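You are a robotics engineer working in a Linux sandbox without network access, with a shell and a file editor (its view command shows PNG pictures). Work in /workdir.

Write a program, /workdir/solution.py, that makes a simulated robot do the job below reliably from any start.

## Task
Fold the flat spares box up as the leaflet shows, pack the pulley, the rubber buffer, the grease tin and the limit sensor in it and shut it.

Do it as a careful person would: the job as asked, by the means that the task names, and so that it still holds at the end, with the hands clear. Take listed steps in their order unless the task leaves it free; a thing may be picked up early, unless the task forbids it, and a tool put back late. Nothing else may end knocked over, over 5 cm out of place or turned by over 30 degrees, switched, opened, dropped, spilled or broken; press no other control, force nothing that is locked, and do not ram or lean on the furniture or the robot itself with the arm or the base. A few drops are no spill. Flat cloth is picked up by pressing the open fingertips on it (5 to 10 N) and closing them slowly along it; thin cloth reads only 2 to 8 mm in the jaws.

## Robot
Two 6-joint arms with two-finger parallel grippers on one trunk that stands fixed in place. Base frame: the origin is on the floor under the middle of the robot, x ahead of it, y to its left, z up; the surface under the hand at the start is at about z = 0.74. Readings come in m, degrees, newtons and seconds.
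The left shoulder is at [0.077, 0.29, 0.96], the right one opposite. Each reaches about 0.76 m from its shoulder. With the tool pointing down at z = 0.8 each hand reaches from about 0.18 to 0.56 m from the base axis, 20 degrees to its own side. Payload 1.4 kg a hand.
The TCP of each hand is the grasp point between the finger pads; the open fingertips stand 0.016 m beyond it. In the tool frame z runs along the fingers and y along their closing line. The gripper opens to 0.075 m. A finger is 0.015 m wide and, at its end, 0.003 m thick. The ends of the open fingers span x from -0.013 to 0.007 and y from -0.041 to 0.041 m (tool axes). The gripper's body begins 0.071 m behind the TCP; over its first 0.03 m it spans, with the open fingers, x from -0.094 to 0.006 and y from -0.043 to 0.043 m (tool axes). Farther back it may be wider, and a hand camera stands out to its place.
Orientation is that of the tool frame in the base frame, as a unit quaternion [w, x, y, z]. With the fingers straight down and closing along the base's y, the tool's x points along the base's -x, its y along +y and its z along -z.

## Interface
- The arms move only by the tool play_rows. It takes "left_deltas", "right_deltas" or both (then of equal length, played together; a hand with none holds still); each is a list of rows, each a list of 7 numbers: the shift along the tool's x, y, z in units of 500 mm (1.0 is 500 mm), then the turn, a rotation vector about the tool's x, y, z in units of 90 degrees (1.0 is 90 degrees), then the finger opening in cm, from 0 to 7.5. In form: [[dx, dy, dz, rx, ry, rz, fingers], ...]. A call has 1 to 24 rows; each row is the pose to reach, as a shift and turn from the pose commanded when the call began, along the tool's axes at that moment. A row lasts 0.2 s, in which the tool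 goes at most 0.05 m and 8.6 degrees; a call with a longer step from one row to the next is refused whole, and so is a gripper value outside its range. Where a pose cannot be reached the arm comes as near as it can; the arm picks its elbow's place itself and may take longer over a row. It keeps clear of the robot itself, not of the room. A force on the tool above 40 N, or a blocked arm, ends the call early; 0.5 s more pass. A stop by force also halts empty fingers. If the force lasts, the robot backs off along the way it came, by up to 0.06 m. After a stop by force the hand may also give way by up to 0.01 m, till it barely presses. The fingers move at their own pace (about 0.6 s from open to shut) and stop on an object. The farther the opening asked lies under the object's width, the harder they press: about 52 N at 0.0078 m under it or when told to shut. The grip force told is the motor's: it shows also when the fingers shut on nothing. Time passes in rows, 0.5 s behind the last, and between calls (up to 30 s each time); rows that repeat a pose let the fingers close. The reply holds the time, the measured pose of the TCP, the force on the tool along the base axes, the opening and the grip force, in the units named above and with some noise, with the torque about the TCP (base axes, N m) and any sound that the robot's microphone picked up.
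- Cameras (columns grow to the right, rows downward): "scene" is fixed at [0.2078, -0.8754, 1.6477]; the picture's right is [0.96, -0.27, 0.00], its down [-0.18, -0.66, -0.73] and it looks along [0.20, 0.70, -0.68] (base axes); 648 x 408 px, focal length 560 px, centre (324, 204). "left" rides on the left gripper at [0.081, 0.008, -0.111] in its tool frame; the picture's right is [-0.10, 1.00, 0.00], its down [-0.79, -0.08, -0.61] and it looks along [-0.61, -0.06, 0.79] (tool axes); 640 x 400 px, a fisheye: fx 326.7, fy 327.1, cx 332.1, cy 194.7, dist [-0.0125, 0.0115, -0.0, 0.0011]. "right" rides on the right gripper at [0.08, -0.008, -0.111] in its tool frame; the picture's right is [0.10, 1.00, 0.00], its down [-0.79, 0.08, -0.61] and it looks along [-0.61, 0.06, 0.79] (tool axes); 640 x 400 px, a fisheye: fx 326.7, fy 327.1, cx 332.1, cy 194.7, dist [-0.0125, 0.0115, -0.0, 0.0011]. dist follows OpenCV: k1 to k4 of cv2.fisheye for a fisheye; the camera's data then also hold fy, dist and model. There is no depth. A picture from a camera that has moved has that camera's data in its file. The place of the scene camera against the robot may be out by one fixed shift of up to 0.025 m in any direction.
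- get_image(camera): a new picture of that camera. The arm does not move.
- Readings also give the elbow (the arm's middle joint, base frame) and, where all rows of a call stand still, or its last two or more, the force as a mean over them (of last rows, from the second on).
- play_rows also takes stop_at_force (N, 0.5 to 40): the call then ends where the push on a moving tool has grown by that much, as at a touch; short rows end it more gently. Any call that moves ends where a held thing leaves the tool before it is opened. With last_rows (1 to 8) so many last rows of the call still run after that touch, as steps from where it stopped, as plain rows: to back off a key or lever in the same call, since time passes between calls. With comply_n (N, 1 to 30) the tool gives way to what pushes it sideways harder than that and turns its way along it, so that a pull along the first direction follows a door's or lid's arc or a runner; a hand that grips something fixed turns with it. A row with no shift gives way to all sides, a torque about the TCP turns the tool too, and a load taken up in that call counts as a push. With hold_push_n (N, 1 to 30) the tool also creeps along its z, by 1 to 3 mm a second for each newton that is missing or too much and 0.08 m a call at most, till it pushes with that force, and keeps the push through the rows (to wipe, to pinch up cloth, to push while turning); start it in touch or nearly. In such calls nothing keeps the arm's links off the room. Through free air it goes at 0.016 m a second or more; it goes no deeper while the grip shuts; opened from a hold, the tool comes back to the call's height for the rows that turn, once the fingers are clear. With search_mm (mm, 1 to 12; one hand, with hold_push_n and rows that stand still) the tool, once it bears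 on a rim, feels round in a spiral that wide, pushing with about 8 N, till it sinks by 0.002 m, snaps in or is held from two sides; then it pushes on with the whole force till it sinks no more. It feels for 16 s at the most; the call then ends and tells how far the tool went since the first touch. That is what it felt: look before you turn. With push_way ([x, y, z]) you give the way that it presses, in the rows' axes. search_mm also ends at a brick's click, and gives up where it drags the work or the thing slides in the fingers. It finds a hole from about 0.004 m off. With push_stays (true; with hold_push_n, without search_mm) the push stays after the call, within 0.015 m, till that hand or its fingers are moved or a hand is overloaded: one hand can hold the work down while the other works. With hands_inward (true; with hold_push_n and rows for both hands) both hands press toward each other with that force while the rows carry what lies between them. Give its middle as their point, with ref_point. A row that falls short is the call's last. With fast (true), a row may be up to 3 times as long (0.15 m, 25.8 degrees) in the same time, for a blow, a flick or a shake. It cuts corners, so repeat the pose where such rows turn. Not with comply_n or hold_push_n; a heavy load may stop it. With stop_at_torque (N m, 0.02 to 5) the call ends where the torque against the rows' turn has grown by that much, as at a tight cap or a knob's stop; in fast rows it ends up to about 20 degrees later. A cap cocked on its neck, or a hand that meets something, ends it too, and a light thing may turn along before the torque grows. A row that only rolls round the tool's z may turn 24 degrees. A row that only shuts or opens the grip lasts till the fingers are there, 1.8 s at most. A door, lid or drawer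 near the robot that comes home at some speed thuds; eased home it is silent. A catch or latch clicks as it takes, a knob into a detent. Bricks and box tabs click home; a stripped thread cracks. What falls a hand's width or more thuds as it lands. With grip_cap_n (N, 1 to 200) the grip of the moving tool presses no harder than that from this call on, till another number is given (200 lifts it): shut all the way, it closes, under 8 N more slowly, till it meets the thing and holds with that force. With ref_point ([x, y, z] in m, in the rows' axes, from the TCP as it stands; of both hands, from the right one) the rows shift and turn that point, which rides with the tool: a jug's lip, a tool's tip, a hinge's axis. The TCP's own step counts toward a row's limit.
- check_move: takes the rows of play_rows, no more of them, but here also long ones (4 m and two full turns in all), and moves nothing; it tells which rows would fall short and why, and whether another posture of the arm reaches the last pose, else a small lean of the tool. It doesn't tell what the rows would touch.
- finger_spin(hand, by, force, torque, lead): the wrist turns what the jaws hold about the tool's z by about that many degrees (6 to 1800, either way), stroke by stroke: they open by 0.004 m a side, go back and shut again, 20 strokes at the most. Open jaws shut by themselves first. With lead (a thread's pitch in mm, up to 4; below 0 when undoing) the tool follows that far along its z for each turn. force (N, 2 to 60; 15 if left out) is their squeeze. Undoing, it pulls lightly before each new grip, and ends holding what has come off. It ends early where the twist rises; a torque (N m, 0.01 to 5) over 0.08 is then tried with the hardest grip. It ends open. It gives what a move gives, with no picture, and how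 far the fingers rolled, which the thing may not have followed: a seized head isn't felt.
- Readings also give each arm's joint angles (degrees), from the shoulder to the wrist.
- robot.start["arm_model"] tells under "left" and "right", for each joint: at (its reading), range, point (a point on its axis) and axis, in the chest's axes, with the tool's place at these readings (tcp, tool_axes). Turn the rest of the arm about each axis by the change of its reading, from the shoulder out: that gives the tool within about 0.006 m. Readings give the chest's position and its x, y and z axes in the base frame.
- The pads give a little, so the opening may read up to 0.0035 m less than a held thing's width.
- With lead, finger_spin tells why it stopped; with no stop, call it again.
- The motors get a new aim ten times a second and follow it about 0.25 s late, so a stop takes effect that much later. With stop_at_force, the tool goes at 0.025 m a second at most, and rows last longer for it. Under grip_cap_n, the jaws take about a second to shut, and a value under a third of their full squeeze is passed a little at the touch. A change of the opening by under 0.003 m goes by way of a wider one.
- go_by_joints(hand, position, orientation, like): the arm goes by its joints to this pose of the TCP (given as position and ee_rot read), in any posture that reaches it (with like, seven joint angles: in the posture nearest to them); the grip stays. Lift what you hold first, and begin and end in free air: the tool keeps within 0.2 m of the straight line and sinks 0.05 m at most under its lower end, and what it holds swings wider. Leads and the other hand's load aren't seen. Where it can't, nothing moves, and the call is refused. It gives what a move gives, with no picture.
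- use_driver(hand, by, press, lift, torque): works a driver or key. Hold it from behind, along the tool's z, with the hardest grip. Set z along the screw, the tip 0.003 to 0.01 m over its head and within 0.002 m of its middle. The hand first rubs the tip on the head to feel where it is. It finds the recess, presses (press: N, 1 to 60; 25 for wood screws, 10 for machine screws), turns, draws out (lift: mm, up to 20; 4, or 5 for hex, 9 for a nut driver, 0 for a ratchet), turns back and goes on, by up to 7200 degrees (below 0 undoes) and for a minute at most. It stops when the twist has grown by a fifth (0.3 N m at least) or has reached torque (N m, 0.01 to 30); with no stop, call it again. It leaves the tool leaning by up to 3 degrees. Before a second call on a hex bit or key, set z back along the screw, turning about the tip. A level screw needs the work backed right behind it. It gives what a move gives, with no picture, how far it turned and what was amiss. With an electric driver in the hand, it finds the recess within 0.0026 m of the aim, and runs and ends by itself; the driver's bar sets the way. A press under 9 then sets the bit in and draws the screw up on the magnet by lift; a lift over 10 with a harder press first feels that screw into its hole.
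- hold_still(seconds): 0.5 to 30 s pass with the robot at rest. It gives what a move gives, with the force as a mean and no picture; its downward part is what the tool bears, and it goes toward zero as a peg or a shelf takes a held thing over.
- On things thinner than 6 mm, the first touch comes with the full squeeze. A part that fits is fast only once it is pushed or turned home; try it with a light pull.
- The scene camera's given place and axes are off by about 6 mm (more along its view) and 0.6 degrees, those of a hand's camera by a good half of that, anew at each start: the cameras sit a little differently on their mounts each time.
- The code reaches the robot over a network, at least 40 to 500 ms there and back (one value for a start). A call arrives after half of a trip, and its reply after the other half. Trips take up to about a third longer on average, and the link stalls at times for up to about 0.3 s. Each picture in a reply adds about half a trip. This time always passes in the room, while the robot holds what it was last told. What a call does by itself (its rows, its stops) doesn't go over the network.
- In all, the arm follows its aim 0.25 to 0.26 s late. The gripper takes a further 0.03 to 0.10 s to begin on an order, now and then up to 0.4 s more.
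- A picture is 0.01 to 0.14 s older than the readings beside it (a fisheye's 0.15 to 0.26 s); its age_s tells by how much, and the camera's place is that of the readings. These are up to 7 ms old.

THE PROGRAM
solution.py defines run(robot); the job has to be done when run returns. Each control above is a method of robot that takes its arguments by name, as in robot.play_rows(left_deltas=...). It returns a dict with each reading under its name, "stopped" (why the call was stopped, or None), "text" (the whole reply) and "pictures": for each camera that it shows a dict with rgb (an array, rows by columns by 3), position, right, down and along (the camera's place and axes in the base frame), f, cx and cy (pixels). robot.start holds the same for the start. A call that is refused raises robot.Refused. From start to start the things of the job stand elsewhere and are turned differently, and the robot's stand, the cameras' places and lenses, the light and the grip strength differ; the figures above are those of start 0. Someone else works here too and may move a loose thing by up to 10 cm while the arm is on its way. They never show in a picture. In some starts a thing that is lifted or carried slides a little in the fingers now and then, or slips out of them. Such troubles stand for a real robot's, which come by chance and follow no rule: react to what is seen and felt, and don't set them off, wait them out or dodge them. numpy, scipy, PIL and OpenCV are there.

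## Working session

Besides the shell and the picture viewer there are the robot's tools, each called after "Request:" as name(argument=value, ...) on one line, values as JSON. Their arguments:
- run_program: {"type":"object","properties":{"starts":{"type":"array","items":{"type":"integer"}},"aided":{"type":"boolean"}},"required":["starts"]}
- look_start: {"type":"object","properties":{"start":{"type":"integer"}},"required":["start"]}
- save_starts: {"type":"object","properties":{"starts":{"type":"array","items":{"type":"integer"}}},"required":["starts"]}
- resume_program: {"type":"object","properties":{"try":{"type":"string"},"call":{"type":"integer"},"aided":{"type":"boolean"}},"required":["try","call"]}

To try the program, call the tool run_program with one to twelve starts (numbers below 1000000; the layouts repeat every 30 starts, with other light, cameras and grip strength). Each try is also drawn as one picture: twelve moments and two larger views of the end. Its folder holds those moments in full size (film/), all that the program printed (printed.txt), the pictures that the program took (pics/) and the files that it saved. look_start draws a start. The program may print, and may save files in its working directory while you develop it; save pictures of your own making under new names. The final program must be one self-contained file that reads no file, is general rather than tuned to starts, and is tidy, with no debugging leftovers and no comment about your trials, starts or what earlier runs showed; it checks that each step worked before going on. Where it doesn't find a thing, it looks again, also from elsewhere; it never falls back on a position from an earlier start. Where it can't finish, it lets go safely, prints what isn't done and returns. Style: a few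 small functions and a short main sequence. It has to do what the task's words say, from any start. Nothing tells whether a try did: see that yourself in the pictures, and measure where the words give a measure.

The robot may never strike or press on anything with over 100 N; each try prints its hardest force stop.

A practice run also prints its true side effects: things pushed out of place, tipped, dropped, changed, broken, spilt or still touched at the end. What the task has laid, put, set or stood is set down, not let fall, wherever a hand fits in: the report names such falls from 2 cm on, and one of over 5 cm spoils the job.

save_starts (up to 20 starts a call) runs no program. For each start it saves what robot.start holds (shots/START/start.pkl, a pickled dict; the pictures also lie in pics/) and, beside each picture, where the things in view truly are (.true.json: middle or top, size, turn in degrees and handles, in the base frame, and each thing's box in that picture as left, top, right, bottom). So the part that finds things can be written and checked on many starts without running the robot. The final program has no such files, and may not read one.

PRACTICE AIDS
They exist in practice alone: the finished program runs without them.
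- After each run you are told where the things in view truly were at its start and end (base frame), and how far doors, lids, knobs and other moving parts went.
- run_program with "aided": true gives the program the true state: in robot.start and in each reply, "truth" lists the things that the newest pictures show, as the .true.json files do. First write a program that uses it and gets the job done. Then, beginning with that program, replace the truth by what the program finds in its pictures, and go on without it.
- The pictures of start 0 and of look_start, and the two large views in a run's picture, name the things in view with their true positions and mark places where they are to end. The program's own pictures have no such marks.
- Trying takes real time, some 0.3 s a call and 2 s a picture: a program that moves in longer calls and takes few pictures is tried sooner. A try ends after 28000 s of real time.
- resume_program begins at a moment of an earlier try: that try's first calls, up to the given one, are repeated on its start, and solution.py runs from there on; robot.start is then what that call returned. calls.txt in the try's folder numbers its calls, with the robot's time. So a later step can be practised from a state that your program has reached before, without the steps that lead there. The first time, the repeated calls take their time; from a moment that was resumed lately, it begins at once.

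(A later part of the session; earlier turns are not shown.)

Request:
run_program(starts=[26,0], aided=true)

```text
start 26: the program ran to its end; ended at 2 s after 2 calls; force stops 0; side effects: none; picture: runs/054_start26/film.png
truly, at the start (base frame, m): flat spares box middle [0.351, 0.028, 0.741], turned 170.0 degrees; pulley middle [0.55, 0.185, 0.749], turned 179.0 degrees; flat spares box inside top [0.351, 0.027, 0.743], turned 170.0 degrees; rubber buffer middle [0.567, -0.119, 0.749], turned -114.0 degrees; grease tin middle [0.558, 0.03, 0.749], turned -34.0 degrees; limit sensor middle [0.595, 0.126, 0.748], turned 98.0 degrees; flat spares box back wall middle [0.333, -0.07, 0.741], turned to -0.0 degrees (shut 90.0, open 0.0); flat spares box lid middle [0.316, -0.164, 0.741], turned to 0.0 degrees (shut 90.0, open 0.0); flat spares box right lid wing middle [0.232, -0.152, 0.741], turned to 0.0 degrees (shut 90.0, open 0.0); flat spares box right back ear middle [0.24, -0.053, 0.741], turned to 0.0 degrees (shut 90.0, open 0.0); flat spares box left lid wing middle [0.399, -0.182, 0.741], turned to 0.0 degrees (shut 90.0, open 0.0); flat spares box left back ear middle [0.427, -0.086, 0.741], turned to 0.0 degrees (shut 90.0, open 0.0); flat spares box inner wall middle [0.378, 0.18, 0.741], turned to 0.0 degrees (shut 90.0, open 0.0); flat spares box wall top middle [0.373, 0.154, 0.741], turned to -0.0 degrees (shut 90.0, open 0.0); flat spares box right front ear middle [0.276, 0.146, 0.741], turned to -0.0 degrees (shut 90.0, open 0.0); flat spares box lid flap middle [0.3, -0.253, 0.741], turned to 0.0 degrees (shut 90.0, open 0.0)
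truly, at the end (base frame, m): flat spares box middle [0.351, 0.028, 0.741], turned 170.0 degrees; pulley middle [0.55, 0.185, 0.749], turned 179.0 degrees; flat spares box inside top [0.351, 0.027, 0.743], turned 170.0 degrees; rubber buffer middle [0.567, -0.119, 0.749], turned -114.0 degrees; grease tin middle [0.558, 0.03, 0.749], turned -34.0 degrees; limit sensor middle [0.595, 0.126, 0.748], turned 98.0 degrees; flat spares box right lid wing middle [0.232, -0.152, 0.741], turned to 0.0 degrees (shut 90.0, open 0.0); flat spares box right front ear middle [0.276, 0.146, 0.741], turned to -0.0 degrees (shut 90.0, open 0.0); flat spares box lid middle [0.316, -0.164, 0.741], turned to 0.0 degrees (shut 90.0, open 0.0); flat spares box right side middle [0.257, 0.045, 0.741], turned to -0.0 degrees (shut 90.0, open 0.0); flat spares box lid flap middle [0.3, -0.253, 0.741], turned to 0.0 degrees (shut 90.0, open 0.0); flat spares box right back ear middle [0.24, -0.053, 0.741], turned to 0.0 degrees (shut 90.0, open 0.0); flat spares box back wall middle [0.333, -0.07, 0.741], turned to -0.0 degrees (shut 90.0, open 0.0); flat spares box front wall middle [0.369, 0.127, 0.741], turned to -0.0 degrees (shut 90.0, open 0.0); flat spares box wall top middle [0.373, 0.154, 0.741], turned to -0.0 degrees (shut 90.0, open 0.0); flat spares box inner wall middle [0.378, 0.18, 0.741], turned to 0.0 degrees (shut 90.0, open 0.0)
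truly, parts that move: flat spares box back wall turns from 90 (shut) to 0 (open) degrees: -0 at the start, -0 to -0 on the way, -0 at the end; flat spares box lid turns from 90 (shut) to 0 (open) degrees: 0 at the start, 0 to 0 on the way, 0 at the end; flat spares box right lid wing turns from 90 (shut) to 0 (open) degrees: 0 at the start, 0 to 0 on the way, 0 at the end; flat spares box right back ear turns from 90 (shut) to 0 (open) degrees: 0 at the start, 0 to 0 on the way, 0 at the end; flat spares box left lid wing turns from 90 (shut) to 0 (open) degrees: 0 at the start, 0 to 0 on the way, 0 at the end; flat spares box left back ear turns from 90 (shut) to 0 (open) degrees: 0 at the start, 0 to 0 on the way, 0 at the end; flat spares box inner wall turns from 90 (shut) to 0 (open) degrees: 0 at the start, 0 to 0 on the way, 0 at the end; flat spares box wall top turns from 90 (shut) to 0 (open) degrees: -0 at the start, -0 to -0 on the way, -0 at the end

start 0: the program ran to its end; ended at 2 s after 2 calls; force stops 0; side effects: none; picture: runs/054_start0/film.png
truly, at the start (base frame, m): flat spares box middle [0.3, 0.023, 0.741], turned -171.0 degrees; pulley middle [0.557, 0.098, 0.749], turned -125.0 degrees; flat spares box inside top [0.3, 0.021, 0.743], turned -171.0 degrees; rubber buffer middle [0.478, -0.052, 0.749], turned 93.0 degrees; grease tin middle [0.465, 0.067, 0.749], turned 170.0 degrees; limit sensor middle [0.547, 0.019, 0.748], turned -104.0 degrees; flat spares box lid middle [0.331, -0.17, 0.741], turned to 0.0 degrees (shut 90.0, open 0.0); flat spares box back wall middle [0.316, -0.076, 0.741], turned to -0.0 degrees (shut 90.0, open 0.0); flat spares box right lid wing middle [0.248, -0.187, 0.741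], turned to 0.0 degrees (shut 90.0, open 0.0); flat spares box front wall middle [0.283, 0.122, 0.741], turned to -0.0 degrees (shut 90.0, open 0.0); flat spares box wall top middle [0.279, 0.148, 0.741], turned to -0.0 degrees (shut 90.0, open 0.0); flat spares box inner wall middle [0.275, 0.175, 0.741], turned to 0.0 degrees (shut 90.0, open 0.0); flat spares box right back ear middle [0.222, -0.091, 0.741], turned to 0.0 degrees (shut 90.0, open 0.0); flat spares box left front ear middle [0.377, 0.139, 0.741], turned to -0.0 degrees (shut 90.0, open 0.0); flat spares box left lid wing middle [0.416, -0.159, 0.741], turned to 0.0 degrees (shut 90.0, open 0.0); flat spares box left back ear middle [0.41, -0.06, 0.741], turned to 0.0 degrees (shut 90.0, open 0.0)
truly, at the end (base frame, m): flat spares box middle [0.3, 0.023, 0.741], turned -171.0 degrees; pulley middle [0.557, 0.098, 0.749], turned -125.0 degrees; flat spares box inside top [0.3, 0.021, 0.743], turned -171.0 degrees; rubber buffer middle [0.478, -0.052, 0.749], turned 93.0 degrees; grease tin middle [0.465, 0.067, 0.749], turned 170.0 degrees; limit sensor middle [0.547, 0.019, 0.748], turned -104.0 degrees; flat spares box right lid wing middle [0.248, -0.187, 0.741], turned to 0.0 degrees (shut 90.0, open 0.0); flat spares box inner wall middle [0.275, 0.175, 0.741], turned to 0.0 degrees (shut 90.0, open 0.0); flat spares box wall top middle [0.279, 0.148, 0.741], turned to -0.0 degrees (shut 90.0, open 0.0); flat spares box front wall middle [0.283, 0.122, 0.741], turned to -0.0 degrees (shut 90.0, open 0.0); flat spares box right back ear middle [0.222, -0.091, 0.741], turned to 0.0 degrees (shut 90.0, open 0.0); flat spares box right front ear middle [0.189, 0.108, 0.741], turned to -0.0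 degrees (shut 90.0, open 0.0); flat spares box lid middle [0.331, -0.17, 0.741], turned to 0.0 degrees (shut 90.0, open 0.0); flat spares box back wall middle [0.316, -0.076, 0.741], turned to -0.0 degrees (shut 90.0, open 0.0); flat spares box left front ear middle [0.377, 0.139, 0.741], turned to -0.0 degrees (shut 90.0, open 0.0); white guide roller middle [0.325, 0.29, 0.746], turned -90.0 degrees
truly, parts that move: flat spares box lid turns from 90 (shut) to 0 (open) degrees: 0 at the start, 0 to 0 on the way, 0 at the end; flat spares box back wall turns from 90 (shut) to 0 (open) degrees: -0 at the start, -0 to -0 on the way, -0 at the end; flat spares box right lid wing turns from 90 (shut) to 0 (open) degrees: 0 at the start, 0 to 0 on the way, 0 at the end; flat spares box front wall turns from 90 (shut) to 0 (open) degrees: -0 at the start, -0 to -0 on the way, -0 at the end; flat spares box wall top turns from 90 (shut) to 0 (open) degrees: -0 at the start, -0 to -0 on the way, -0 at the end; flat spares box inner wall turns from 90 (shut) to 0 (open) degrees: 0 at the start, 0 to 0 on the way, 0 at the end; flat spares box right back ear turns from 90 (shut) to 0 (open) degrees: 0 at the start, 0 to 0 on the way, 0 at the end; flat spares box left front ear turns from 90 (shut) to 0 (open) degrees: -0 at the start, -0 to -0 on the way, -0 at the end
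```

```bash
cd /workdir; for d in runs/054*; do echo $d; cut -c1-220 $d/out.txt; tail -3 $d/printed.txt; done
```

```text
runs/054_start0
2   ! view taken
2 CRASH   File "solution.py", line 1419, in dview
    v=_view(s,arm)
  File "solution.py", line 662, in view
    return View(arm, self.note(self.robot.get_image(camera=arm.name))['pictures'][arm.name])
                     ~~~~~~~~~^^^^^^^^^^^^^^^^^^^^^^^^^^^^^^^^^^^^^^^
  File "solution.py", line 606, in note
    arm.read(reply)
    ~~~~~~~~^^^^^^^
  File "solution.py", line 123, in read
    w, x, y, z = reply[self.name + '_ee_rot']
                 ~~~~~^^^^^^^^^^^^^^^^^^^^^^^
KeyError: 'left_ee_rot'

runs/054_start26
2   ! view taken
2 CRASH   File "solution.py", line 1419, in dview
    v=_view(s,arm)
  File "solution.py", line 662, in view
    return View(arm, self.note(self.robot.get_image(camera=arm.name))['pictures'][arm.name])
                     ~~~~~~~~~^^^^^^^^^^^^^^^^^^^^^^^^^^^^^^^^^^^^^^^
  File "solution.py", line 606, in note
    arm.read(reply)
    ~~~~~~~~^^^^^^^
  File "solution.py", line 123, in read
    w, x, y, z = reply[self.name + '_ee_rot']
                 ~~~~~^^^^^^^^^^^^^^^^^^^^^^^
KeyError: 'left_ee_rot'
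```

```bash
cd /workdir && wc -l src/* && cat mk.sh && cat src/a_base.py
```

```text
  293 src/a_base.py
  217 src/b_see.py
   80 src/c_parts.py
  142 src/d_work.py
   93 src/e_carry.py
  345 src/f_fold.py
  114 src/g_shut.py
   24 src/zcoll.py
  114 src/zdev.py
 1422 total
#!/bin/bash
# mk.sh 'python lines for run'  (no argument: the final program)
cd /workdir
if [ -z "$1" ]; then cat src/[a-g]_*.py > solution.py; else cat src/[a-g]_*.py src/zcoll.py src/zdev.py > solution.py; echo "$1" >> solution.py; fi
python3 -m py_compile solution.py
"""Folds the flat spares box as its leaflet shows, packs the four parts in it and shuts it.

The hand cameras follow the outline of a hinged model of the box. The same fit calibrates the arms, whose
readings are some degrees off. Lengths are in metres, forces in newtons and the card's angles in degrees.
"""
import re
from collections import namedtuple

import cv2
import numpy as np
from numpy.linalg import inv, norm
from scipy.spatial.transform import Rotation


class Unfinished(Exception):
    """A step that could not be done."""


# ---------------------------------------------------------------- geometry

def pose(place=(0, 0, 0), axes=np.eye(3)):
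    T = np.eye(4)
    T[:3, :3], T[:3, 3] = axes, place
    return T


def shift(x=0., y=0., z=0.):
    return pose((x, y, z))


def rotation(vector):
    return cv2.Rodrigues(np.array(vector, float))[0]


def rotvec(axes):
    return Rotation.from_matrix(axes).as_rotvec()


def rx(degrees):
    return pose(axes=rotation([np.radians(degrees), 0, 0]))


def ry(degrees):
    return pose(axes=rotation([0, np.radians(degrees), 0]))


def rz(degrees):
    return pose(axes=rotation([0, 0, np.radians(degrees)]))


def cos(degrees):
    return np.cos(np.radians(degrees))


def sin(degrees):
    return np.sin(np.radians(degrees))


def bearing(vector):
    return np.degrees(np.arctan2(vector[1], vector[0]))


def twist(six):
    return pose(six[:3], rotation(six[3:]))


def apply(T, points):
    return np.asarray(points, float) @ T[:3, :3].T + T[:3, 3]


def between(A, B, share):
    turn = rotvec(A[:3, :3].T @ B[:3, :3])
    return pose(A[:3, 3] + share * (B[:3, 3] - A[:3, 3]), A[:3, :3] @ rotation(share * turn))


def steps(A, B, length, degrees):
    """How many steps of at most this length and turn lead from one pose to another."""
    turn = np.degrees(norm(rotvec(A[:3, :3].T @ B[:3, :3])))
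    return max(1, int(np.ceil(max(norm(A[:3, 3] - B[:3, 3]) / length, turn / degrees))))


TABLE = .74
UP = np.array([0, 0, 1.])
DOWN = np.diag([-1., 1, -1, 1])     # fingers down, closing along y, camera toward the robot
TIP = shift(z=.016)


# ---------------------------------------------------------------- the arms

JOINTS = [0, 1, 3, 4, 5, 6]                             # those of the seven readings that move
STIFFNESS = np.array([250, 300, 300, 40, 12, 10.])      # of the joints' control, N m / rad
FLEX = np.array([0, .0006, .0005, .011, .014, 0])       # that the motors don't read, rad / N m
FRICTION = np.radians([.06, .2, .1, .38, .6, .65])      # by how much each joint trails its command
CAMERAS = {'left': twist([.0805, .0079, -.1119, -.4966, -.5482, 1.6015]),
           'right': twist([.0804, -.0079, -.1114, -.5338, -.4839, 1.4151])}

# An arm's errors: joint offsets, place of its foot, seat of its camera, flex, and what is left near the last posture.
OFFSET, FOOT, SEAT, SAG, LOCAL = (slice(i, i + 6) for i in range(0, 30, 6))
ARM_DOUBT = np.r_[[.04] * 6, [.006] * 3, [.01] * 3, .002, .002, .004, [.003] * 3,
                  1e-4, .001, .001, .008, .012, .012, [.003] * 6]

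# Where the fingertips are to be, their opening, the force they are to exert, and the least number of rows to take.
Way = namedtuple('Way', 'tip grip force rows', defaults=(0., np.zeros(3), 1))


class Arm:
    """The kinematics of one arm, and what it was last told."""

    def __init__(self, name, start, errors):
        model, chest = start['arm_model'][name], np.array([0, 0, start['chest position'][2]])
        self.name, self.side, self.errors = name, 1 if name == 'left' else -1, errors
        self.zero, self.limits = np.radians(model['at'])[JOINTS], np.radians(model['range'])[JOINTS]
        self.points, self.axes = np.array(model['point'])[JOINTS] + chest, np.array(model['axis'])[JOINTS]
        self.axes /= norm(self.axes, axis=1)[:, None]
        self.tool = pose(model['tcp'] + chest, Rotation.from_matrix(np.transpose(model['tool_axes'])).as_matrix())
        self.limits[2, 0] = np.radians(16)      # the elbow stays short of straight
        self.errors[SAG] = FLEX
        self.read(start)
        self.commanded, self.in_step, self.slack = self.reading, True, np.zeros(6)
        self.way = Way(self.tip(), self.width)

    def read(self, reply):
        w, x, y, z = reply[self.name + '_ee_rot']
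        self.reading = pose(reply[self.name + '_position'], Rotation.from_quat([x, y, z, w]).as_matrix())
        self.q = self.solve(self.reading, np.radians(reply[self.name + '_joint angles'])[JOINTS])[0]
        self.width = reply[self.name + '_grip_width']

    def chain(self, q):
        """The tool's pose, and each joint's axis with a point on it."""
        T, points, axes = np.eye(4), np.zeros((6, 3)), np.zeros((6, 3))
        for i, (point, axis) in enumerate(zip(self.points, self.axes)):
            points[i], axes[i] = apply(T, point), T[:3, :3] @ axis
            turn = rotation(axis * (q[i] - self.zero[i]))
            T = T @ pose(point - turn @ point, turn)
        return T @ self.tool, axes, points

    def solve(self, goal, q):
        """The joint angles for a pose of the tool, and by how much they miss it."""
        for _ in range(60):
            T, axes, points = self.chain(q)
            miss = np.r_[goal[:3, 3] - T[:3, 3], .2 * rotvec(goal[:3, :3] @ T[:3, :3].T)]
            if norm(miss) < 2e-5:
                break
            J = np.c_[np.cross(axes, T[:3, 3] - points), .2 * axes]
            step = np.linalg.solve(J @ J.T + (2e-5 + .1 * norm(miss)) * np.eye(6), J @ miss)
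            q, before = np.clip(q + step * min(1, .4 / abs(step).max()), *self.limits.T), q
            if norm(q - before) < 1e-4:
                break
        return q, norm(miss)

    def posture(self, tip, q):
        return self.solve(inv(self.foot()) @ tip @ inv(TIP), q)

    def reaches(self, tip):
        return self.posture(tip, self.zero)[1] < .001

    def weight(self, q):
        """The torques of gravity at the joints."""
        T, axes, p = self.chain(q)
        centres = np.array([p[0], (p[1] + p[2]) / 2, (p[2] + p[3]) / 2, (p[3] + p[4]) / 2, p[5], apply(T, [-.04, 0, -.09])])
        masses = np.array([0, 1.47, .98, .47, .4, .7])
        levers = np.cumsum((masses[:, None] * centres)[::-1], 0)[::-1] - np.cumsum(masses[::-1])[::-1, None] * p
        return (axes * np.cross(levers, -9.81 * UP)).sum(1)

    def foot(self):
        return pose(self.points[0]) @ twist(self.errors[FOOT]) @ pose(-self.points[0])

    def unread(self, weight):
        return self.errors[OFFSET] + self.errors[LOCAL] + self.errors[SAG] * weight

    def hand(self, q, weight):
        """Where the unloaded tool truly is at these readings."""
        return self.foot() @ self.chain(q + self.unread(weight))[0]

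    def tip(self):
        return self.hand(self.q, self.weight(self.q)) @ TIP

    def command(self, tip, force, before):
        """The pose to command so that the fingertips get to their place and push with this force."""
        q = self.posture(tip, before)[0]
        self.slack = np.clip(self.slack + 4 * (q - before), -FRICTION, FRICTION)
        T, axes, points = self.chain(q)
        torque = np.cross(axes, (T @ TIP)[:3, 3] - points) @ force
        aim = q + self.slack + torque * (1 / STIFFNESS + FLEX) - self.unread(self.weight(q))
        return self.chain(np.clip(aim, *(self.limits + [.02, -.02]).T))[0], q

    def rows(self, ways, speed):
        """The way points as one pose to command and one finger opening for each row."""
        rows, before = [], self.commanded
        q = self.posture(self.way.tip, self.q)[0]
        for way in ways:
            last, self.way = self.way, way
            count = max(way.rows, steps(last.tip, way.tip, speed * .2, 8))
            for s in np.arange(1, count + 1) / count:
                T, q = self.command(between(last.tip, way.tip, s), (1 - s) * last.force + s * way.force, q)
                parts = steps(before, T, .048, 8.4)
                rows += [(between(before, T, (k + 1) / parts), (1 - s) * last.grip + s * way.grip) for k in range(parts)]
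                before = T
        return rows

    def delta(self, T, grip):
        step = inv(self.commanded) @ T
        return np.r_[step[:3, 3] / .5, rotvec(step[:3, :3]) / (np.pi / 2), np.clip(grip * 100, 0, 7.5)].tolist()


# ---------------------------------------------------------------- the box

CARD = .0026

# In the blank's frame: y points to the front wall, x to the side far from the robot. Heading is the way from the
# crease to the free edge. The outline is that of the far half, or of the far one of a pair.
Panel = namedtuple('Panel', 'parent crease heading length outline')
PANELS = {
    'base': Panel(None, (0, 0), 0, 0, [(.0715, .0765), (.0715, -.0765)]),
    'front wall': Panel('base', (0, .0765), 90, .0471, [(.0728, .1236), (.0728, .0765)]),
    'wall top': Panel('front wall', (0, .1236), 90, .0069, [(.068, .1305), (.068, .1236)]),
    'inner wall': Panel('wall top', (0, .1305), 90, .0458, [(.021, .1763), (.022, .1792), (.055, .1792), (.056, .1763),
                                                           (.067, .1763), (.067, .1305)]),
    'back wall': Panel('base', (0, -.0765), -90, .0471, [(.0728, -.0765), (.0728, -.1236)]),
    'lid': Panel('back wall', (0, -.1236), -90, .143, [(.0675, -.1236), (.0675, -.2666)]),
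    'flap': Panel('lid', (0, -.2666), -90, .0385, [(.0624, -.2666), (.0514, -.3051)]),
    'far side': Panel('base', (.0715, 0), 0, .0472, [(.0715, .0732), (.1187, .0732), (.1187, -.0732), (.0715, -.0732)]),
    'far front ear': Panel('far side', (.0955, .0732), 90, .0606, [(.0745, .0732), (.0745, .1338), (.1063, .1338),
                                                                  (.1169, .115), (.1169, .0732)]),
    'far back ear': Panel('far side', (.0955, -.0732), -90, .0545, [(.074, -.0732), (.074, -.1277), (.1065, -.1277),
                                                                   (.1168, -.108), (.1168, -.0732)]),
    'far wing': Panel('lid', (.067, -.1953), 0, .0392, [(.067, -.128), (.0753, -.1302), (.0875, -.1416), (.099, -.1574),
                                                       (.1062, -.1735), (.1062, -.245), (.067, -.26)]),
}


def complete(panels):
    """Adds the near halves and the near ones of each pair."""
    for name, panel in list(panels.items()):
        mirror = [(-x, y) for x, y in panel.outline]
        if name.startswith('far'):
            panels[name.replace('far', 'near')] = Panel(panel.parent.replace('far', 'near'), (-panel.crease[0], panel.crease[1]),
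                                                        180 - panel.heading, panel.length, mirror)
        else:
            panels[name] = panel._replace(outline=panel.outline + mirror[::-1])


def sample_outlines():
    """Points some 4 mm apart round each panel: the panel's number, the point and the direction of its edge."""
    samples = []
    for number, panel in enumerate(PANELS.values()):
        corners = np.c_[panel.outline, np.zeros(len(panel.outline))]
        for a, b in zip(corners, np.roll(corners, -1, 0)):
            count = round(norm(b - a) / .004)
            samples += [(number, a + (b - a) * (k + .5) / count, (b - a) / norm(b - a)) for k in range(count) if count > 1]
    return map(np.array, zip(*samples))


complete(PANELS)
OWNERS, POINTS, TANGENTS = sample_outlines()
FACES = np.stack([POINTS, POINTS + CARD * UP])
# For each crease, a frame with x along it, y along the unfolded panel and z the way that it folds.
CREASES = {name: shift(*panel.crease, CARD / 2) @ rz(panel.heading - 90) for name, panel in PANELS.items()}
# The state of the box. The two creases of the narrow wall top are taken to bend alike.
STATE = ['x', 'y', 'heading'] + [name for name in PANELS if name not in ('base', 'wall top')]


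class Box:
    """Where the box lies and how far each crease is folded."""

    def __init__(self, state):
        self.state = state

    def __getitem__(self, name):
        return self.state[STATE.index('inner wall' if name == 'wall top' else name)]

    def __setitem__(self, name, value):
        self.state[STATE.index(name)] = value

    @property
    def pose(self):
        return shift(self['x'], self['y'], TABLE) @ rz(self['heading'])

    def motions(self, changed=()):
        """For each panel, the motion from the blank's frame to where it is, or would be with some angles changed."""
        motions = {'base': self.pose}
        for name, panel in list(PANELS.items())[1:]:
            angle = changed[name] if name in changed else self[name]
            motions[name] = motions[panel.parent] @ CREASES[name] @ rx(angle) @ inv(CREASES[name])
        return motions

    def crease(self, name, changed=()):
        return self.motions(changed)[PANELS[name].parent] @ CREASES[name]

    def place(self, points, owners=OWNERS):
        """Where these points of the blank are now."""
        motions = np.array(list(self.motions().values()))[owners]
        return np.einsum('nij,...nj->...ni', motions[:, :3, :3], points) + motions[:, :3, 3]
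```

```bash
cd /workdir && cat src/b_see.py src/c_parts.py
```

```text
# ---------------------------------------------------------------- seeing

TABLE_COLOUR = np.array([.82, 1, .905])
# The outline of an open finger in the tool's frame: (y, z) along its outer edge and (x, z) along its inner one.
FINGER_OUTER = np.array([(3.4, 14), (4.1, 10), (4.9, 4), (6.5, -2), (7, -8), (9.1, -14), (12.5, -22), (15.8, -30),
                         (19.1, -38)]) / 1000
FINGER_INNER = np.array([(-4.1, 14), (-5.5, 10), (-10.6, 4), (-17.9, -2), (-25.1, -10), (-29.4, -18), (-33.1, -26),
                         (-38, -34)]) / 1000


def pixels(image, uv):
    """The image's values at these places; zero outside it."""
    places = np.float32(uv).reshape(len(uv), -1, 2)
    return cv2.remap(image, places, None, cv2.INTER_LINEAR).reshape(uv.shape[:-1] + image.shape[2:])


def across(tangents):
    return tangents[:, ::-1] * [1, -1] / (norm(tangents, axis=1)[:, None] + 1e-9)


class View:
    """A hand camera's picture, with the posture that it was taken in."""

    def __init__(self, arm, picture):
        self.arm, self.lens, self.q, self.width, self.weight = arm, picture, arm.q, arm.width, arm.weight(arm.q)
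        self.rgb = cv2.GaussianBlur(np.float32(picture['rgb']), (0, 0), .8)
        table = self.rgb[self.rgb[..., 0] < .9 * self.rgb[..., 1] - 3]
        if len(table) > 3000:
            self.rgb *= TABLE_COLOUR / np.median(table / table[:, 1:2], 0)
        red, green, blue = cv2.split(self.rgb)
        self.hue = (red - green) / (red + green + 20)
        is_card = (self.hue > .04) & (self.hue < .2) & (blue > .5 * green)
        self.card = np.float32(is_card) - (self.hue < -.045)        # 1 on card, -1 on the table, else 0

    def camera(self):
        return self.arm.hand(self.q, self.weight) @ CAMERAS[self.arm.name] @ twist(self.arm.errors[SEAT])

    def project(self, points, camera=None):
        x, y, z = np.moveaxis(apply(inv(self.camera() if camera is None else camera), points), -1, 0)
        radius = np.hypot(x, y) + 1e-9
        angle = np.minimum(np.arctan2(radius, z), 1.8)
        scale = angle * np.polyval([*self.lens['dist'][::-1], 1], angle ** 2) / radius
        return np.stack([self.lens['cx'] + self.lens['f'] * scale * x, self.lens['cy'] + self.lens['fy'] * scale * y], -1)

    def silhouette(self, outlines):
        mask = np.zeros(self.card.shape, np.uint8)
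        for face in np.int32(outlines * 8):
            for polygon in np.split(face, np.flatnonzero(np.diff(OWNERS)) + 1):
                cv2.fillPoly(mask, [polygon], 1, shift=3)
        return mask

    def overlap(self, points):
        """The pixels of card, less those of table, that a box with these outline points would cover."""
        return self.card[self.silhouette(self.project(points)) > 0].sum()

    def contour(self, box):
        """The model's outer contour: points of the blank, their panels, their pixels and the normals there."""
        outlines = self.project(box.place(FACES))
        mask = self.silhouette(outlines)
        tangents = self.project(box.place(POINTS + .004 * TANGENTS)) - outlines[0]
        index = np.tile(np.flatnonzero(norm(tangents, axis=1) > 1.5), 2)
        normals = across(tangents[index]) * np.repeat([1, -1], len(index) // 2)[:, None]
        face = (outlines[:, index] * normals).sum(2).argmax(0)
        uv = outlines[face, index]
        outer = ~pixels(mask, uv[:, None] + normals[:, None] * np.c_[[2.5, 5, 9]]).any(1)
        outer &= (uv > 4).all(1) & (uv < np.array(mask.shape[::-1]) - 5).all(1)
        return FACES[face, index][outer], OWNERS[index][outer], uv[outer], normals[outer]


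def find_edges(image, sides, uv, normals, reach):
    """How far along each normal the image falls off, with `sides` positive before and negative after; NaN if nowhere."""
    offsets = np.arange(-reach - 3, reach + 3.1, .5)
    lines = uv[:, None] + normals[:, None] * offsets[:, None]
    values, signs = pixels(image, lines), pixels(sides, lines)
    fall = values[:, 4:-8] - values[:, 8:-4]
    score = fall * (signs[:, :-12] > .5) * (signs[:, 12:] < -.5) * np.exp(-.5 * (offsets[6:-6] / reach) ** 2)
    best = score.argmax(1)
    near = np.take_along_axis(fall, np.clip(best[:, None] + np.arange(-3, 4), 0, fall.shape[1] - 1), 1)
    near = np.maximum(near - .5 * near.max(1, keepdims=True), 1e-9)
    return np.where(score.max(1) > .03, offsets[6:-6][best] + near @ np.arange(-1.5, 2, .5) / near.sum(1), np.nan)


class Tracker:
    """A Kalman filter over the errors of both arms and the state of the box."""
    ARMS = {'left': slice(0, 30), 'right': slice(30, 60)}
    BOX = slice(60, None)

    def __init__(self):
        self.state = np.zeros(60 + len(STATE))
        self.spread = np.diag(np.r_[ARM_DOUBT, ARM_DOUBT, np.ones(len(STATE))] ** 2)
        self.box, self.postures = Box(self.state[self.BOX]), dict.fromkeys(self.ARMS, 0)

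    def doubt_box(self, place, angles):
        """Drops what is known of the box but its present estimate."""
        self.spread[self.BOX] = self.spread[:, self.BOX] = 0
        self.spread[self.BOX, self.BOX] = np.diag(np.r_[place, place, 400 * place, angles] ** 2)

    def doubt_posture(self, view):
        """The local part of an arm's errors fades as its joints turn."""
        name = view.arm.name
        local, kept = np.arange(60)[self.ARMS[name]][LOCAL], np.exp(-.1 - norm(view.q - self.postures[name]))
        self.postures[name] = view.q
        self.state[local] *= kept
        self.spread[local] *= kept
        self.spread[:, local] *= kept
        self.spread[local, local] += (1 - kept ** 2) * ARM_DOUBT[LOCAL] ** 2

    def update(self, predict, normals, offsets, prior, noise):
        """One robust Gauss-Newton step toward the edges found. Gives the state's covariance after it."""
        found = np.isfinite(offsets)
        now, doubts = predict(), np.sqrt(np.diag(self.spread))
        slopes = np.zeros((found.sum(), len(self.state)))
        for i, step in enumerate(doubts * .01):
            self.state[i] += step
            slopes[:, i] = ((predict() - now) * normals).sum(1)[found] / step
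            self.state[i] -= step
        offsets = misfit = offsets[found]
        misfit, offsets = misfit * .3, offsets + slopes @ (self.state - prior)
        for _ in range(4):
            weighted = slopes.T / (noise ** 2 + (2 * misfit) ** 2)
            spread = np.linalg.solve(np.eye(len(prior)) + self.spread @ weighted @ slopes, self.spread)
            self.state[:] = prior + spread @ weighted @ offsets
            misfit = offsets - slopes @ (self.state - prior)
        return (spread + spread.T) / 2

    def seat_camera(self, view):
        """Finds how the camera sits on the hand from the outline of the open fingers."""
        half, points, tangents, outward = view.width / 2, [], [], []
        for side in (1, -1):
            outer = [(.006, side * (half + y), z) for y, z in FINGER_OUTER]
            inner = [(x, side * half, z) for x, z in FINGER_INNER]
            points += outer + inner
            tangents += [*np.gradient(outer, axis=0), *np.gradient(inner, axis=0)]
            outward += [(0, side * .001, 0)] * len(outer) + [(-.001, 0, 0)] * len(inner)

        def predict(aside=0):
            return view.project(np.add(points, aside), CAMERAS[view.arm.name] @ twist(view.arm.errors[SEAT]))

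        normals = across(predict(np.array(tangents) * .1) - predict())
        normals *= np.sign(((predict(outward) - predict()) * normals).sum(1))[:, None]
        dark, prior = -np.log(view.rgb.max(2) + 8), self.state.copy()
        sides = np.sign(dark - cv2.blur(dark, (11, 11)))
        for reach in (14, 8, 4, 2):
            offsets = find_edges(dark / 4, sides, predict(), normals, reach)
            spread = self.update(predict, normals, offsets, prior, max(1, reach / 3))
        self.spread = spread

    def follow(self, view, reaches=(20, 10, 5, 3)):
        """Fits the model to the edges between card and table. Gives the share of its contour that then agrees."""
        prior, spread = self.state.copy(), self.spread
        for reach in reaches:
            points, owners, uv, normals = view.contour(self.box)
            if len(uv) < 10:
                return 0
            offsets = find_edges(view.hue, view.card, uv, normals, reach)
            spread = self.update(lambda: view.project(self.box.place(points, owners)), normals, offsets, prior,
                                 max(1.2, reach / 3))
        self.spread = spread
        return self.agreement(view)

    def agreement(self, view):
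        _, _, uv, normals = view.contour(self.box)
        inside, outside = (pixels(view.card, uv + normals * step) for step in (-2.5, 2.5))
        right, wrong = ((inside > .5) & (outside < -.5)).sum(), ((inside < -.5) | (outside > .5)).sum()
        return right / (right + wrong + 2)

    def scan(self, views, name, values, pull=0.):
        """Sets one figure of the box to the value at which it best covers the card; `pull` favours the present one."""
        present, scores = self.box[name], []
        for value in values:
            self.box[name] = value
            points = self.box.place(FACES)
            scores.append(sum(view.overlap(points) for view in views) - pull * abs(value - present))
        self.box[name] = values[np.argmax(scores)]
        return max(scores)

    def search(self, views, scale=1.):
        """Shifts and turns the box to where it best covers the card."""
        for step in scale * np.array([.04, .015, .015, .005]):
            for name, unit in (('y', 1), ('x', 1), ('heading', 300)):
                score = self.scan(views, name, self.box[name] + step * unit * np.arange(-3, 4))
        return score

    def calibrate(self, views):
        """Finds the flat blank and fits the arms' errors to all views of it. Tells whether they agree."""
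        tries, before = [], (self.state.copy(), self.spread.copy())
        for heading in range(-180, 180, 60):
            self.box.state[:3] = .35 - .06 * sin(heading), .06 * cos(heading), heading
            tries.append((self.search(views[:4]), *self.box.state[:3]))
        self.box.state[:3] = max(tries)[1:]
        self.doubt_box(.03, np.full(len(STATE) - 3, .3))
        for view in sorted(views, key=lambda view: -view.overlap(self.box.place(FACES))):
            self.doubt_posture(view)
            self.follow(view, (40, 20, 10, 5, 3))
        if np.median([self.agreement(view) for view in views]) > .8:
            return True
        self.state[:], self.spread = before
        return False

    def track(self, view, moved):
        """Follows the box into a new view, searching more widely as long as it doesn't agree."""
        self.doubt_posture(view)
        self.doubt_box(.004, [10 if name in moved else 3 if self.box[name] > 5 else .7 for name in STATE[3:]])
        state, spread = self.state.copy(), self.spread
        for scale in (0, .3, 1):
            if scale:
                self.search([view], scale)
            self.follow(view, (16, 8))
            for name in moved:
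                self.scan([view], name, self.box[name] + np.arange(-90, 40, 3)[::-1].clip(-self.box[name]), 12)
            self.state[:60], self.spread = state[:60], spread
            if self.follow(view, (8, 4, 3)) > .75:
                return True
            self.state[:], self.spread = state, spread
        return False


# ---------------------------------------------------------------- the parts and the table

# The area that its colour fills from above, its radius, the height of that colour, and its colour test on the
# logarithms of red and blue against green and on the brightness against the table's.
Part = namedtuple('Part', 'area radius level test')
PARTS = {
    'grease tin': Part(.0013, .0205, .018, lambda red, blue, light: (blue < -.5) & (red < .5)),
    'limit sensor': Part(.0011, .025, .009, lambda red, blue, light: (red > .5) & (blue > -.25)),
    'rubber buffer': Part(.001, .017, .008, lambda red, blue, light: (light < .55) & (abs(red) < .25)),
    'pulley': Part(.001, .017, .017, lambda red, blue, light: (light > .55) & (abs(red) < .12) & (blue > -.07)),
}
Sighting = namedtuple('Sighting', 'score place heading')

CELL = .002
GRID = np.stack(np.meshgrid(np.arange(.06, .8, CELL), np.arange(-.56, .56, CELL), [TABLE], indexing='ij'), -1)[:, :, 0]


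def distances(place):
    return norm(GRID[..., :2] - place[:2], axis=2)


def blobs(mask):
    """The patches of a mask, without its pinholes and thin lines."""
    mask = cv2.morphologyEx(np.uint8(mask), cv2.MORPH_CLOSE, np.ones((3, 3), np.uint8))
    cv2.fillPoly(mask, cv2.findContours(mask, cv2.RETR_EXTERNAL, cv2.CHAIN_APPROX_SIMPLE)[0], 1)
    mask = cv2.morphologyEx(mask, cv2.MORPH_OPEN, cv2.getStructuringElement(cv2.MORPH_ELLIPSE, (9, 9)))
    count, labels = cv2.connectedComponents(mask)
    return (labels == label for label in range(1, count))


def sightings(view, name):
    """The patches in a view that look like this part, scored by size, shape, surroundings and nearness."""
    part, found = PARTS[name], []
    uv = view.project(GRID + part.level * UP)
    red, green, blue = cv2.split(pixels(view.rgb, uv) + 4)
    ground = np.float32(abs(pixels(view.card, uv)) > .5)
    light = green * cv2.blur(ground, (61, 61)) / (cv2.blur(green * ground, (61, 61)) + 1e-3)
    for blob in blobs(part.test(np.log(red / green), np.log(blue / green), light) & (green > 4.5)):
        size, place = blob.sum() * CELL ** 2 / part.area, GRID[blob].mean(0)
        away = norm(place - view.camera()[:3, 3])
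        if not .55 < size < 1.7 or away > .52:
            continue
        spans, directions = np.linalg.eigh(np.cov(GRID[blob][:, :2].T))
        radii = distances(place)
        around = ground[(radii > part.radius + .007) & (radii < part.radius + .014)].mean()
        hub = light[(radii > .0035) & (radii < .007)].mean() / light[(radii > .01) & (radii < .014)].mean()
        roller = name == 'pulley' and hub < .7 + .4 * away        # a guide roller differs by its dark hub
        if spans[1] < (6 if name == 'limit sensor' else 2.2) * spans[0] and around > .5 and not roller:
            found.append(Sighting(around - abs(np.log(size)) - away, place, bearing(directions[:, 1])))
    return found


def free_table(views, box, parts):
    """The cells of the table that hold nothing but the blank and its parts."""
    seen = np.array([pixels(view.card, view.project(GRID)) for view in views])
    square = np.ones((9, 9), np.uint8)
    green = cv2.morphologyEx(np.uint8((seen < -.5).any(0)), cv2.MORPH_OPEN, square)
    table = cv2.fillConvexPoly(np.zeros_like(green), cv2.convexHull(cv2.findNonZero(green)), 1)
    ours = covered(box, box.pose, .012) | np.any([distances(part.place) < .045 for part in parts.values()], 0)
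    return table & cv2.morphologyEx(green | ours, cv2.MORPH_CLOSE, square)


def covered(box, place, margin):
    """The cells within a margin of the box if it lay at this place."""
    points = apply(place @ inv(box.pose), box.place(POINTS))
    cells = np.int32((points - GRID[0, 0])[:, 1::-1] / CELL + .5)
    outside = cv2.fillConvexPoly(np.ones(GRID.shape[:2], np.uint8), cv2.convexHull(cells), 0)
    return cv2.distanceTransform(outside, cv2.DIST_L2, 5) * CELL <= margin


def nearest_room(free, wish, near, far, right, left):
    """The place nearest to the one wished for that has this much free table on its four sides."""
    near, far, right, left = (int(length / CELL) for length in (near, far, right, left))
    room = cv2.erode(np.uint8(free), np.ones((near + far + 1, right + left + 1), np.uint8), anchor=(right, near),
                     borderValue=0)
    if not room.any():
        raise Unfinished('there is no room on the table')
    return GRID[room > 0][distances(wish)[room > 0].argmin()]
```

```bash
cd /workdir && cat src/d_work.py src/e_carry.py
```

```text
# ---------------------------------------------------------------- moving and looking

class Worker:
    """Both arms with their cameras, and what is known of the box, the parts and the table."""

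    def __init__(self, robot):
        self.robot, self.tracker = robot, Tracker()
        self.left, self.right = self.arms = [Arm(name, robot.start, self.tracker.state[errors])
                                             for name, errors in Tracker.ARMS.items()]
        self.box, self.parts, self.free, self.sounds = self.tracker.box, {}, None, ''

    def note(self, reply):
        for arm in self.arms:
            arm.read(reply)
        self.sounds += reply['text']
        return reply

    def move(self, plans, speed=.2, settle=1, **options):
        """Takes the arms through their way points together. Tells whether they got to the end."""
        paths = {arm: arm.rows(ways, speed) for arm, ways in plans.items()}
        length = max(map(len, paths.values())) + settle
        done = shortfalls = 0
        while done < length:
            parts = {arm: (path + path[-1:] * length)[done:min(done + 24, length)] for arm, path in paths.items()}
            deltas = {arm.name + '_deltas': [arm.delta(*row) for row in part] for arm, part in parts.items()}
            reply = self.note(self.robot.play_rows(**deltas, **options))
            short = re.search(r'out of reach[^:]*: row (\d+)', reply['text'])
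            played = int(short[1]) if short else min(24, length - done)
            done, shortfalls = done + played, shortfalls + bool(short)
            for arm, part in parts.items():
                arm.commanded = part[played - 1][0]
                arm.in_step &= arm.name + ' hand out of reach' not in reply['text']
            if reply['stopped'] or shortfalls > 2:
                for arm in paths:
                    arm.commanded, arm.way, arm.in_step = arm.reading, Way(arm.tip(), arm.way.grip), False
                return False
        return True

    def hover(self, arm, ways, **options):
        """A move that ends in free air. Rows are relative, so after a stop or a shortfall the pose is given in full."""
        self.move({arm: ways}, **options)
        if not arm.in_step:
            T, q = arm.command(ways[-1].tip, np.zeros(3), arm.q)
            x, y, z, w = Rotation.from_matrix(T[:3, :3]).as_quat()
            try:
                self.note(self.robot.go_by_joints(hand=arm.name, position=T[:3, 3].tolist(), orientation=[w, x, y, z],
                                                  like=np.insert(np.degrees(q), 2, 0).tolist()))
            except self.robot.Refused:
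                return
            arm.commanded, arm.way, arm.in_step = T, ways[-1], True

    def go(self, arm, way, height=.075, **options):
        """To a way point in free air; a long way leads over everything lower than `height`."""
        ways = []
        if norm((arm.way.tip - way.tip)[:2, 3]) > .04:
            ways = [raised(end, TABLE + height - end.tip[2, 3]) for end in (arm.way, way) if end.tip[2, 3] < TABLE + height]
        self.hover(arm, ways + [way], **options)

    def park(self, arm):
        self.go(arm, Way(shift(.32, arm.side * .24, TABLE + .12) @ DOWN, arm.way.grip))

    def braced(self, arm, ways, **options):
        """One hand works while the other, which holds the box down, pushes back."""
        holder = self.left if arm is self.right else self.right
        held = holder.way
        return self.move({arm: ways, holder: [Way(held.tip, held.grip, held.force * UP - .7 * way.force * (1 - UP), way.rows)
                                              for way in ways]}, **options)

    def view(self, arm):
        return View(arm, self.note(self.robot.get_image(camera=arm.name))['pictures'][arm.name])

    def look(self, arm, expected=()):
        """Brings the model up to date with a new picture; `expected` gives the angles that were just changed."""
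        for name in expected:
            self.box[name] = expected[name]
        view = self.view(arm)
        return view if self.tracker.track(view, expected) else None


def raised(way, height):
    return Way(shift(z=height) @ way.tip, way.grip)


def backed(way, length):
    """The way point drawn back along the fingers."""
    return Way(way.tip @ shift(z=-length), way.grip)


def insist(what, done, act, tries=3):
    """Acts until a check holds."""
    for _ in range(tries):
        if done():
            return
        act()
    if not done():
        raise Unfinished(what)


# Where the left hand looks from, mirrored for the right: x, y, height, heading, lean.
VIEWPOINTS = [(.24, .16, .22, 0, -3), (.36, .15, .22, 0, 5), (.47, .18, .19, 0, 24), (.38, .16, .14, -65, 5)]


def leaning(place, heading, lean):
    """The hand's pose with the fingers leaning toward a heading."""
    return pose(place) @ rz(heading) @ ry(-lean) @ DOWN


def look_around(bot, viewpoints):
    views = []
    for x, y, height, heading, lean in viewpoints:
        bot.move({arm: [raised(arm.way, max(0, TABLE + .13 - arm.way.tip[2, 3])),
                        Way(leaning((x, arm.side * y, TABLE + height), arm.side * heading, lean), .075)] for arm in bot.arms})
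        views += [bot.view(arm) for arm in bot.arms]
    return views


def find_parts(bot, views, names):
    """Notes where these parts are; looks from more places for those that it misses."""
    for x, y in ((.42, .13), (.44, .3), (.53, .14), (.54, .28), (None, None)):
        found = {name: [seen for view in views for seen in sightings(view, name)] for name in names}
        bot.parts.update({name: max(seen, key=lambda s: s.score) for name, seen in found.items() if seen})
        names = [name for name in names if not found[name]]
        if not names:
            return
        if x:
            views = look_around(bot, [(x, y, .15, 0, 200 * (x - .39))])
    raise Unfinished('not found: ' + ', '.join(names))


def survey(bot):
    """Calibrates the arms on the flat blank, and finds the parts and the free table."""
    views = look_around(bot, VIEWPOINTS)
    for view in views[2:6]:
        bot.tracker.seat_camera(view)
    if not bot.tracker.calibrate(views):
        views = look_around(bot, [(x + .03, y + .08, *rest) for x, y, *rest in VIEWPOINTS])
        if not bot.tracker.calibrate(views):
            raise Unfinished('the flat box was not found')
    find_parts(bot, views, PARTS)
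    bot.free = free_table(views, bot.box, bot.parts)


# ---------------------------------------------------------------- carrying the parts

SLOTS = [(.027, -.026), (.027, .026), (-.025, -.026), (-.025, .026)]


def grasp_tip(place, heading, lean):
    """The fingertips round a part that stands at this place."""
    return leaning(place + .009 * UP, heading, lean) @ shift(z=.006 / cos(lean) - .004 * sin(lean))


def choose_grasp(bot, name):
    """The arm, heading, lean and finger opening with which a part is reached most upright."""
    _, place, lying = bot.parts[name]
    for lean in range(5, 55, 5):
        for arm in sorted(bot.arms, key=lambda arm: norm(place - arm.points[0])):
            heading, width = bearing(place - arm.points[0]), 2 * PARTS[name].radius
            if name == 'limit sensor':
                quarters = round((heading - lying) / 90)
                heading, width = lying + 90 * quarters, .044 if quarters % 2 else .024
            if all(arm.reaches(shift(z=height) @ grasp_tip(place, heading, lean - 5)) for height in (0, .06)):
                return arm, heading, lean, width + .02
    raise Unfinished(f'the {name} is out of reach')


def pick_up(bot, name):
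    """Looks at a part from close by and grips it. Gives the grasp, or None."""
    arm, heading, lean, opening = choose_grasp(bot, name)
    place = bot.parts[name].place
    bot.park(bot.left if arm is bot.right else bot.right)
    bot.go(arm, raised(Way(grasp_tip(place, heading, lean) @ shift(z=-.03), .075), .025))
    seen = sightings(bot.view(arm), name)
    if not seen:
        find_parts(bot, look_around(bot, VIEWPOINTS[1:3]), [name])
        return None
    bot.parts[name] = min(seen, key=lambda s: norm(s.place - place))
    if norm(bot.parts[name].place - place) > .015:
        return None
    if name == 'limit sensor':
        heading += (bot.parts[name].heading - heading + 45) % 90 - 45
    grasp = Way(grasp_tip(bot.parts[name].place, heading, lean), opening)
    bot.move({arm: [raised(grasp, .028), grasp]}, speed=.1)
    bot.move({arm: [Way(grasp.tip)]}, settle=3, grip_cap_n=20)
    if arm.width > .012:
        return arm, heading, lean
    bot.hover(arm, [grasp, raised(grasp, .06)], grip_cap_n=200)


def carry(bot, name, destination, height):
    """One go at taking a part to the pose that `destination` gives for its hand's heading. Tells whether it is there."""
    grasp = pick_up(bot, name)
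    if not grasp:
        return False
    arm, heading, lean = grasp
    place, heading = destination(arm, heading)
    width, down = arm.width, Way(grasp_tip(place + .001 * UP, heading, max(min(lean, 10), lean - 18)))
    over = raised(down, TABLE + height - place[2])
    held = bot.move({arm: [raised(arm.way, height), over]}) and arm.width > .012
    if held:
        bot.move({arm: [down]}, speed=.1, settle=2)
        held = arm.width > .012
    free = Way(arm.way.tip, width + .01, rows=3)
    bot.hover(arm, [free, Way(over.tip, free.grip) if held else raised(free, .03)], grip_cap_n=200)
    bot.parts[name] = bot.parts[name]._replace(place=place)
    if not held:
        find_parts(bot, look_around(bot, VIEWPOINTS[1:3]), [name])
    return held


def clear_way(bot, goal):
    """Moves the parts that lie where the blank is to be slid and worked on."""
    path = [between(bot.box.pose, goal, share) for share in np.linspace(0, 1, 6)[1:]]
    needed = np.any([covered(bot.box, place, .02) for place in path], 0) | covered(bot.box, goal, .042)
    for name in PARTS:
        if needed[distances(bot.parts[name].place) < CELL].any():
            room = bot.free & ~needed
            for other in set(PARTS) - {name}:
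                room &= distances(bot.parts[other].place) > .05
            place = nearest_room(room, bot.parts[name].place, .008, .03, .02, .02)
            if not any(carry(bot, name, lambda arm, _: (place, bearing(place - arm.points[0])), .028) for _ in range(5)):
                raise Unfinished(f'the {name} could not be moved out of the way')


def pack(bot):
    """The parts that need the most lean take the far slots."""
    order = sorted(PARTS, key=lambda name: -choose_grasp(bot, name)[2])
    for name, slot in zip(order, SLOTS):
        def destination(*_):
            return apply(bot.box.pose, (*slot, CARD)), bot.box['heading']

        if not any(carry(bot, name, destination, .06) for _ in range(6)):
            raise Unfinished(f'the {name} is not packed')
```

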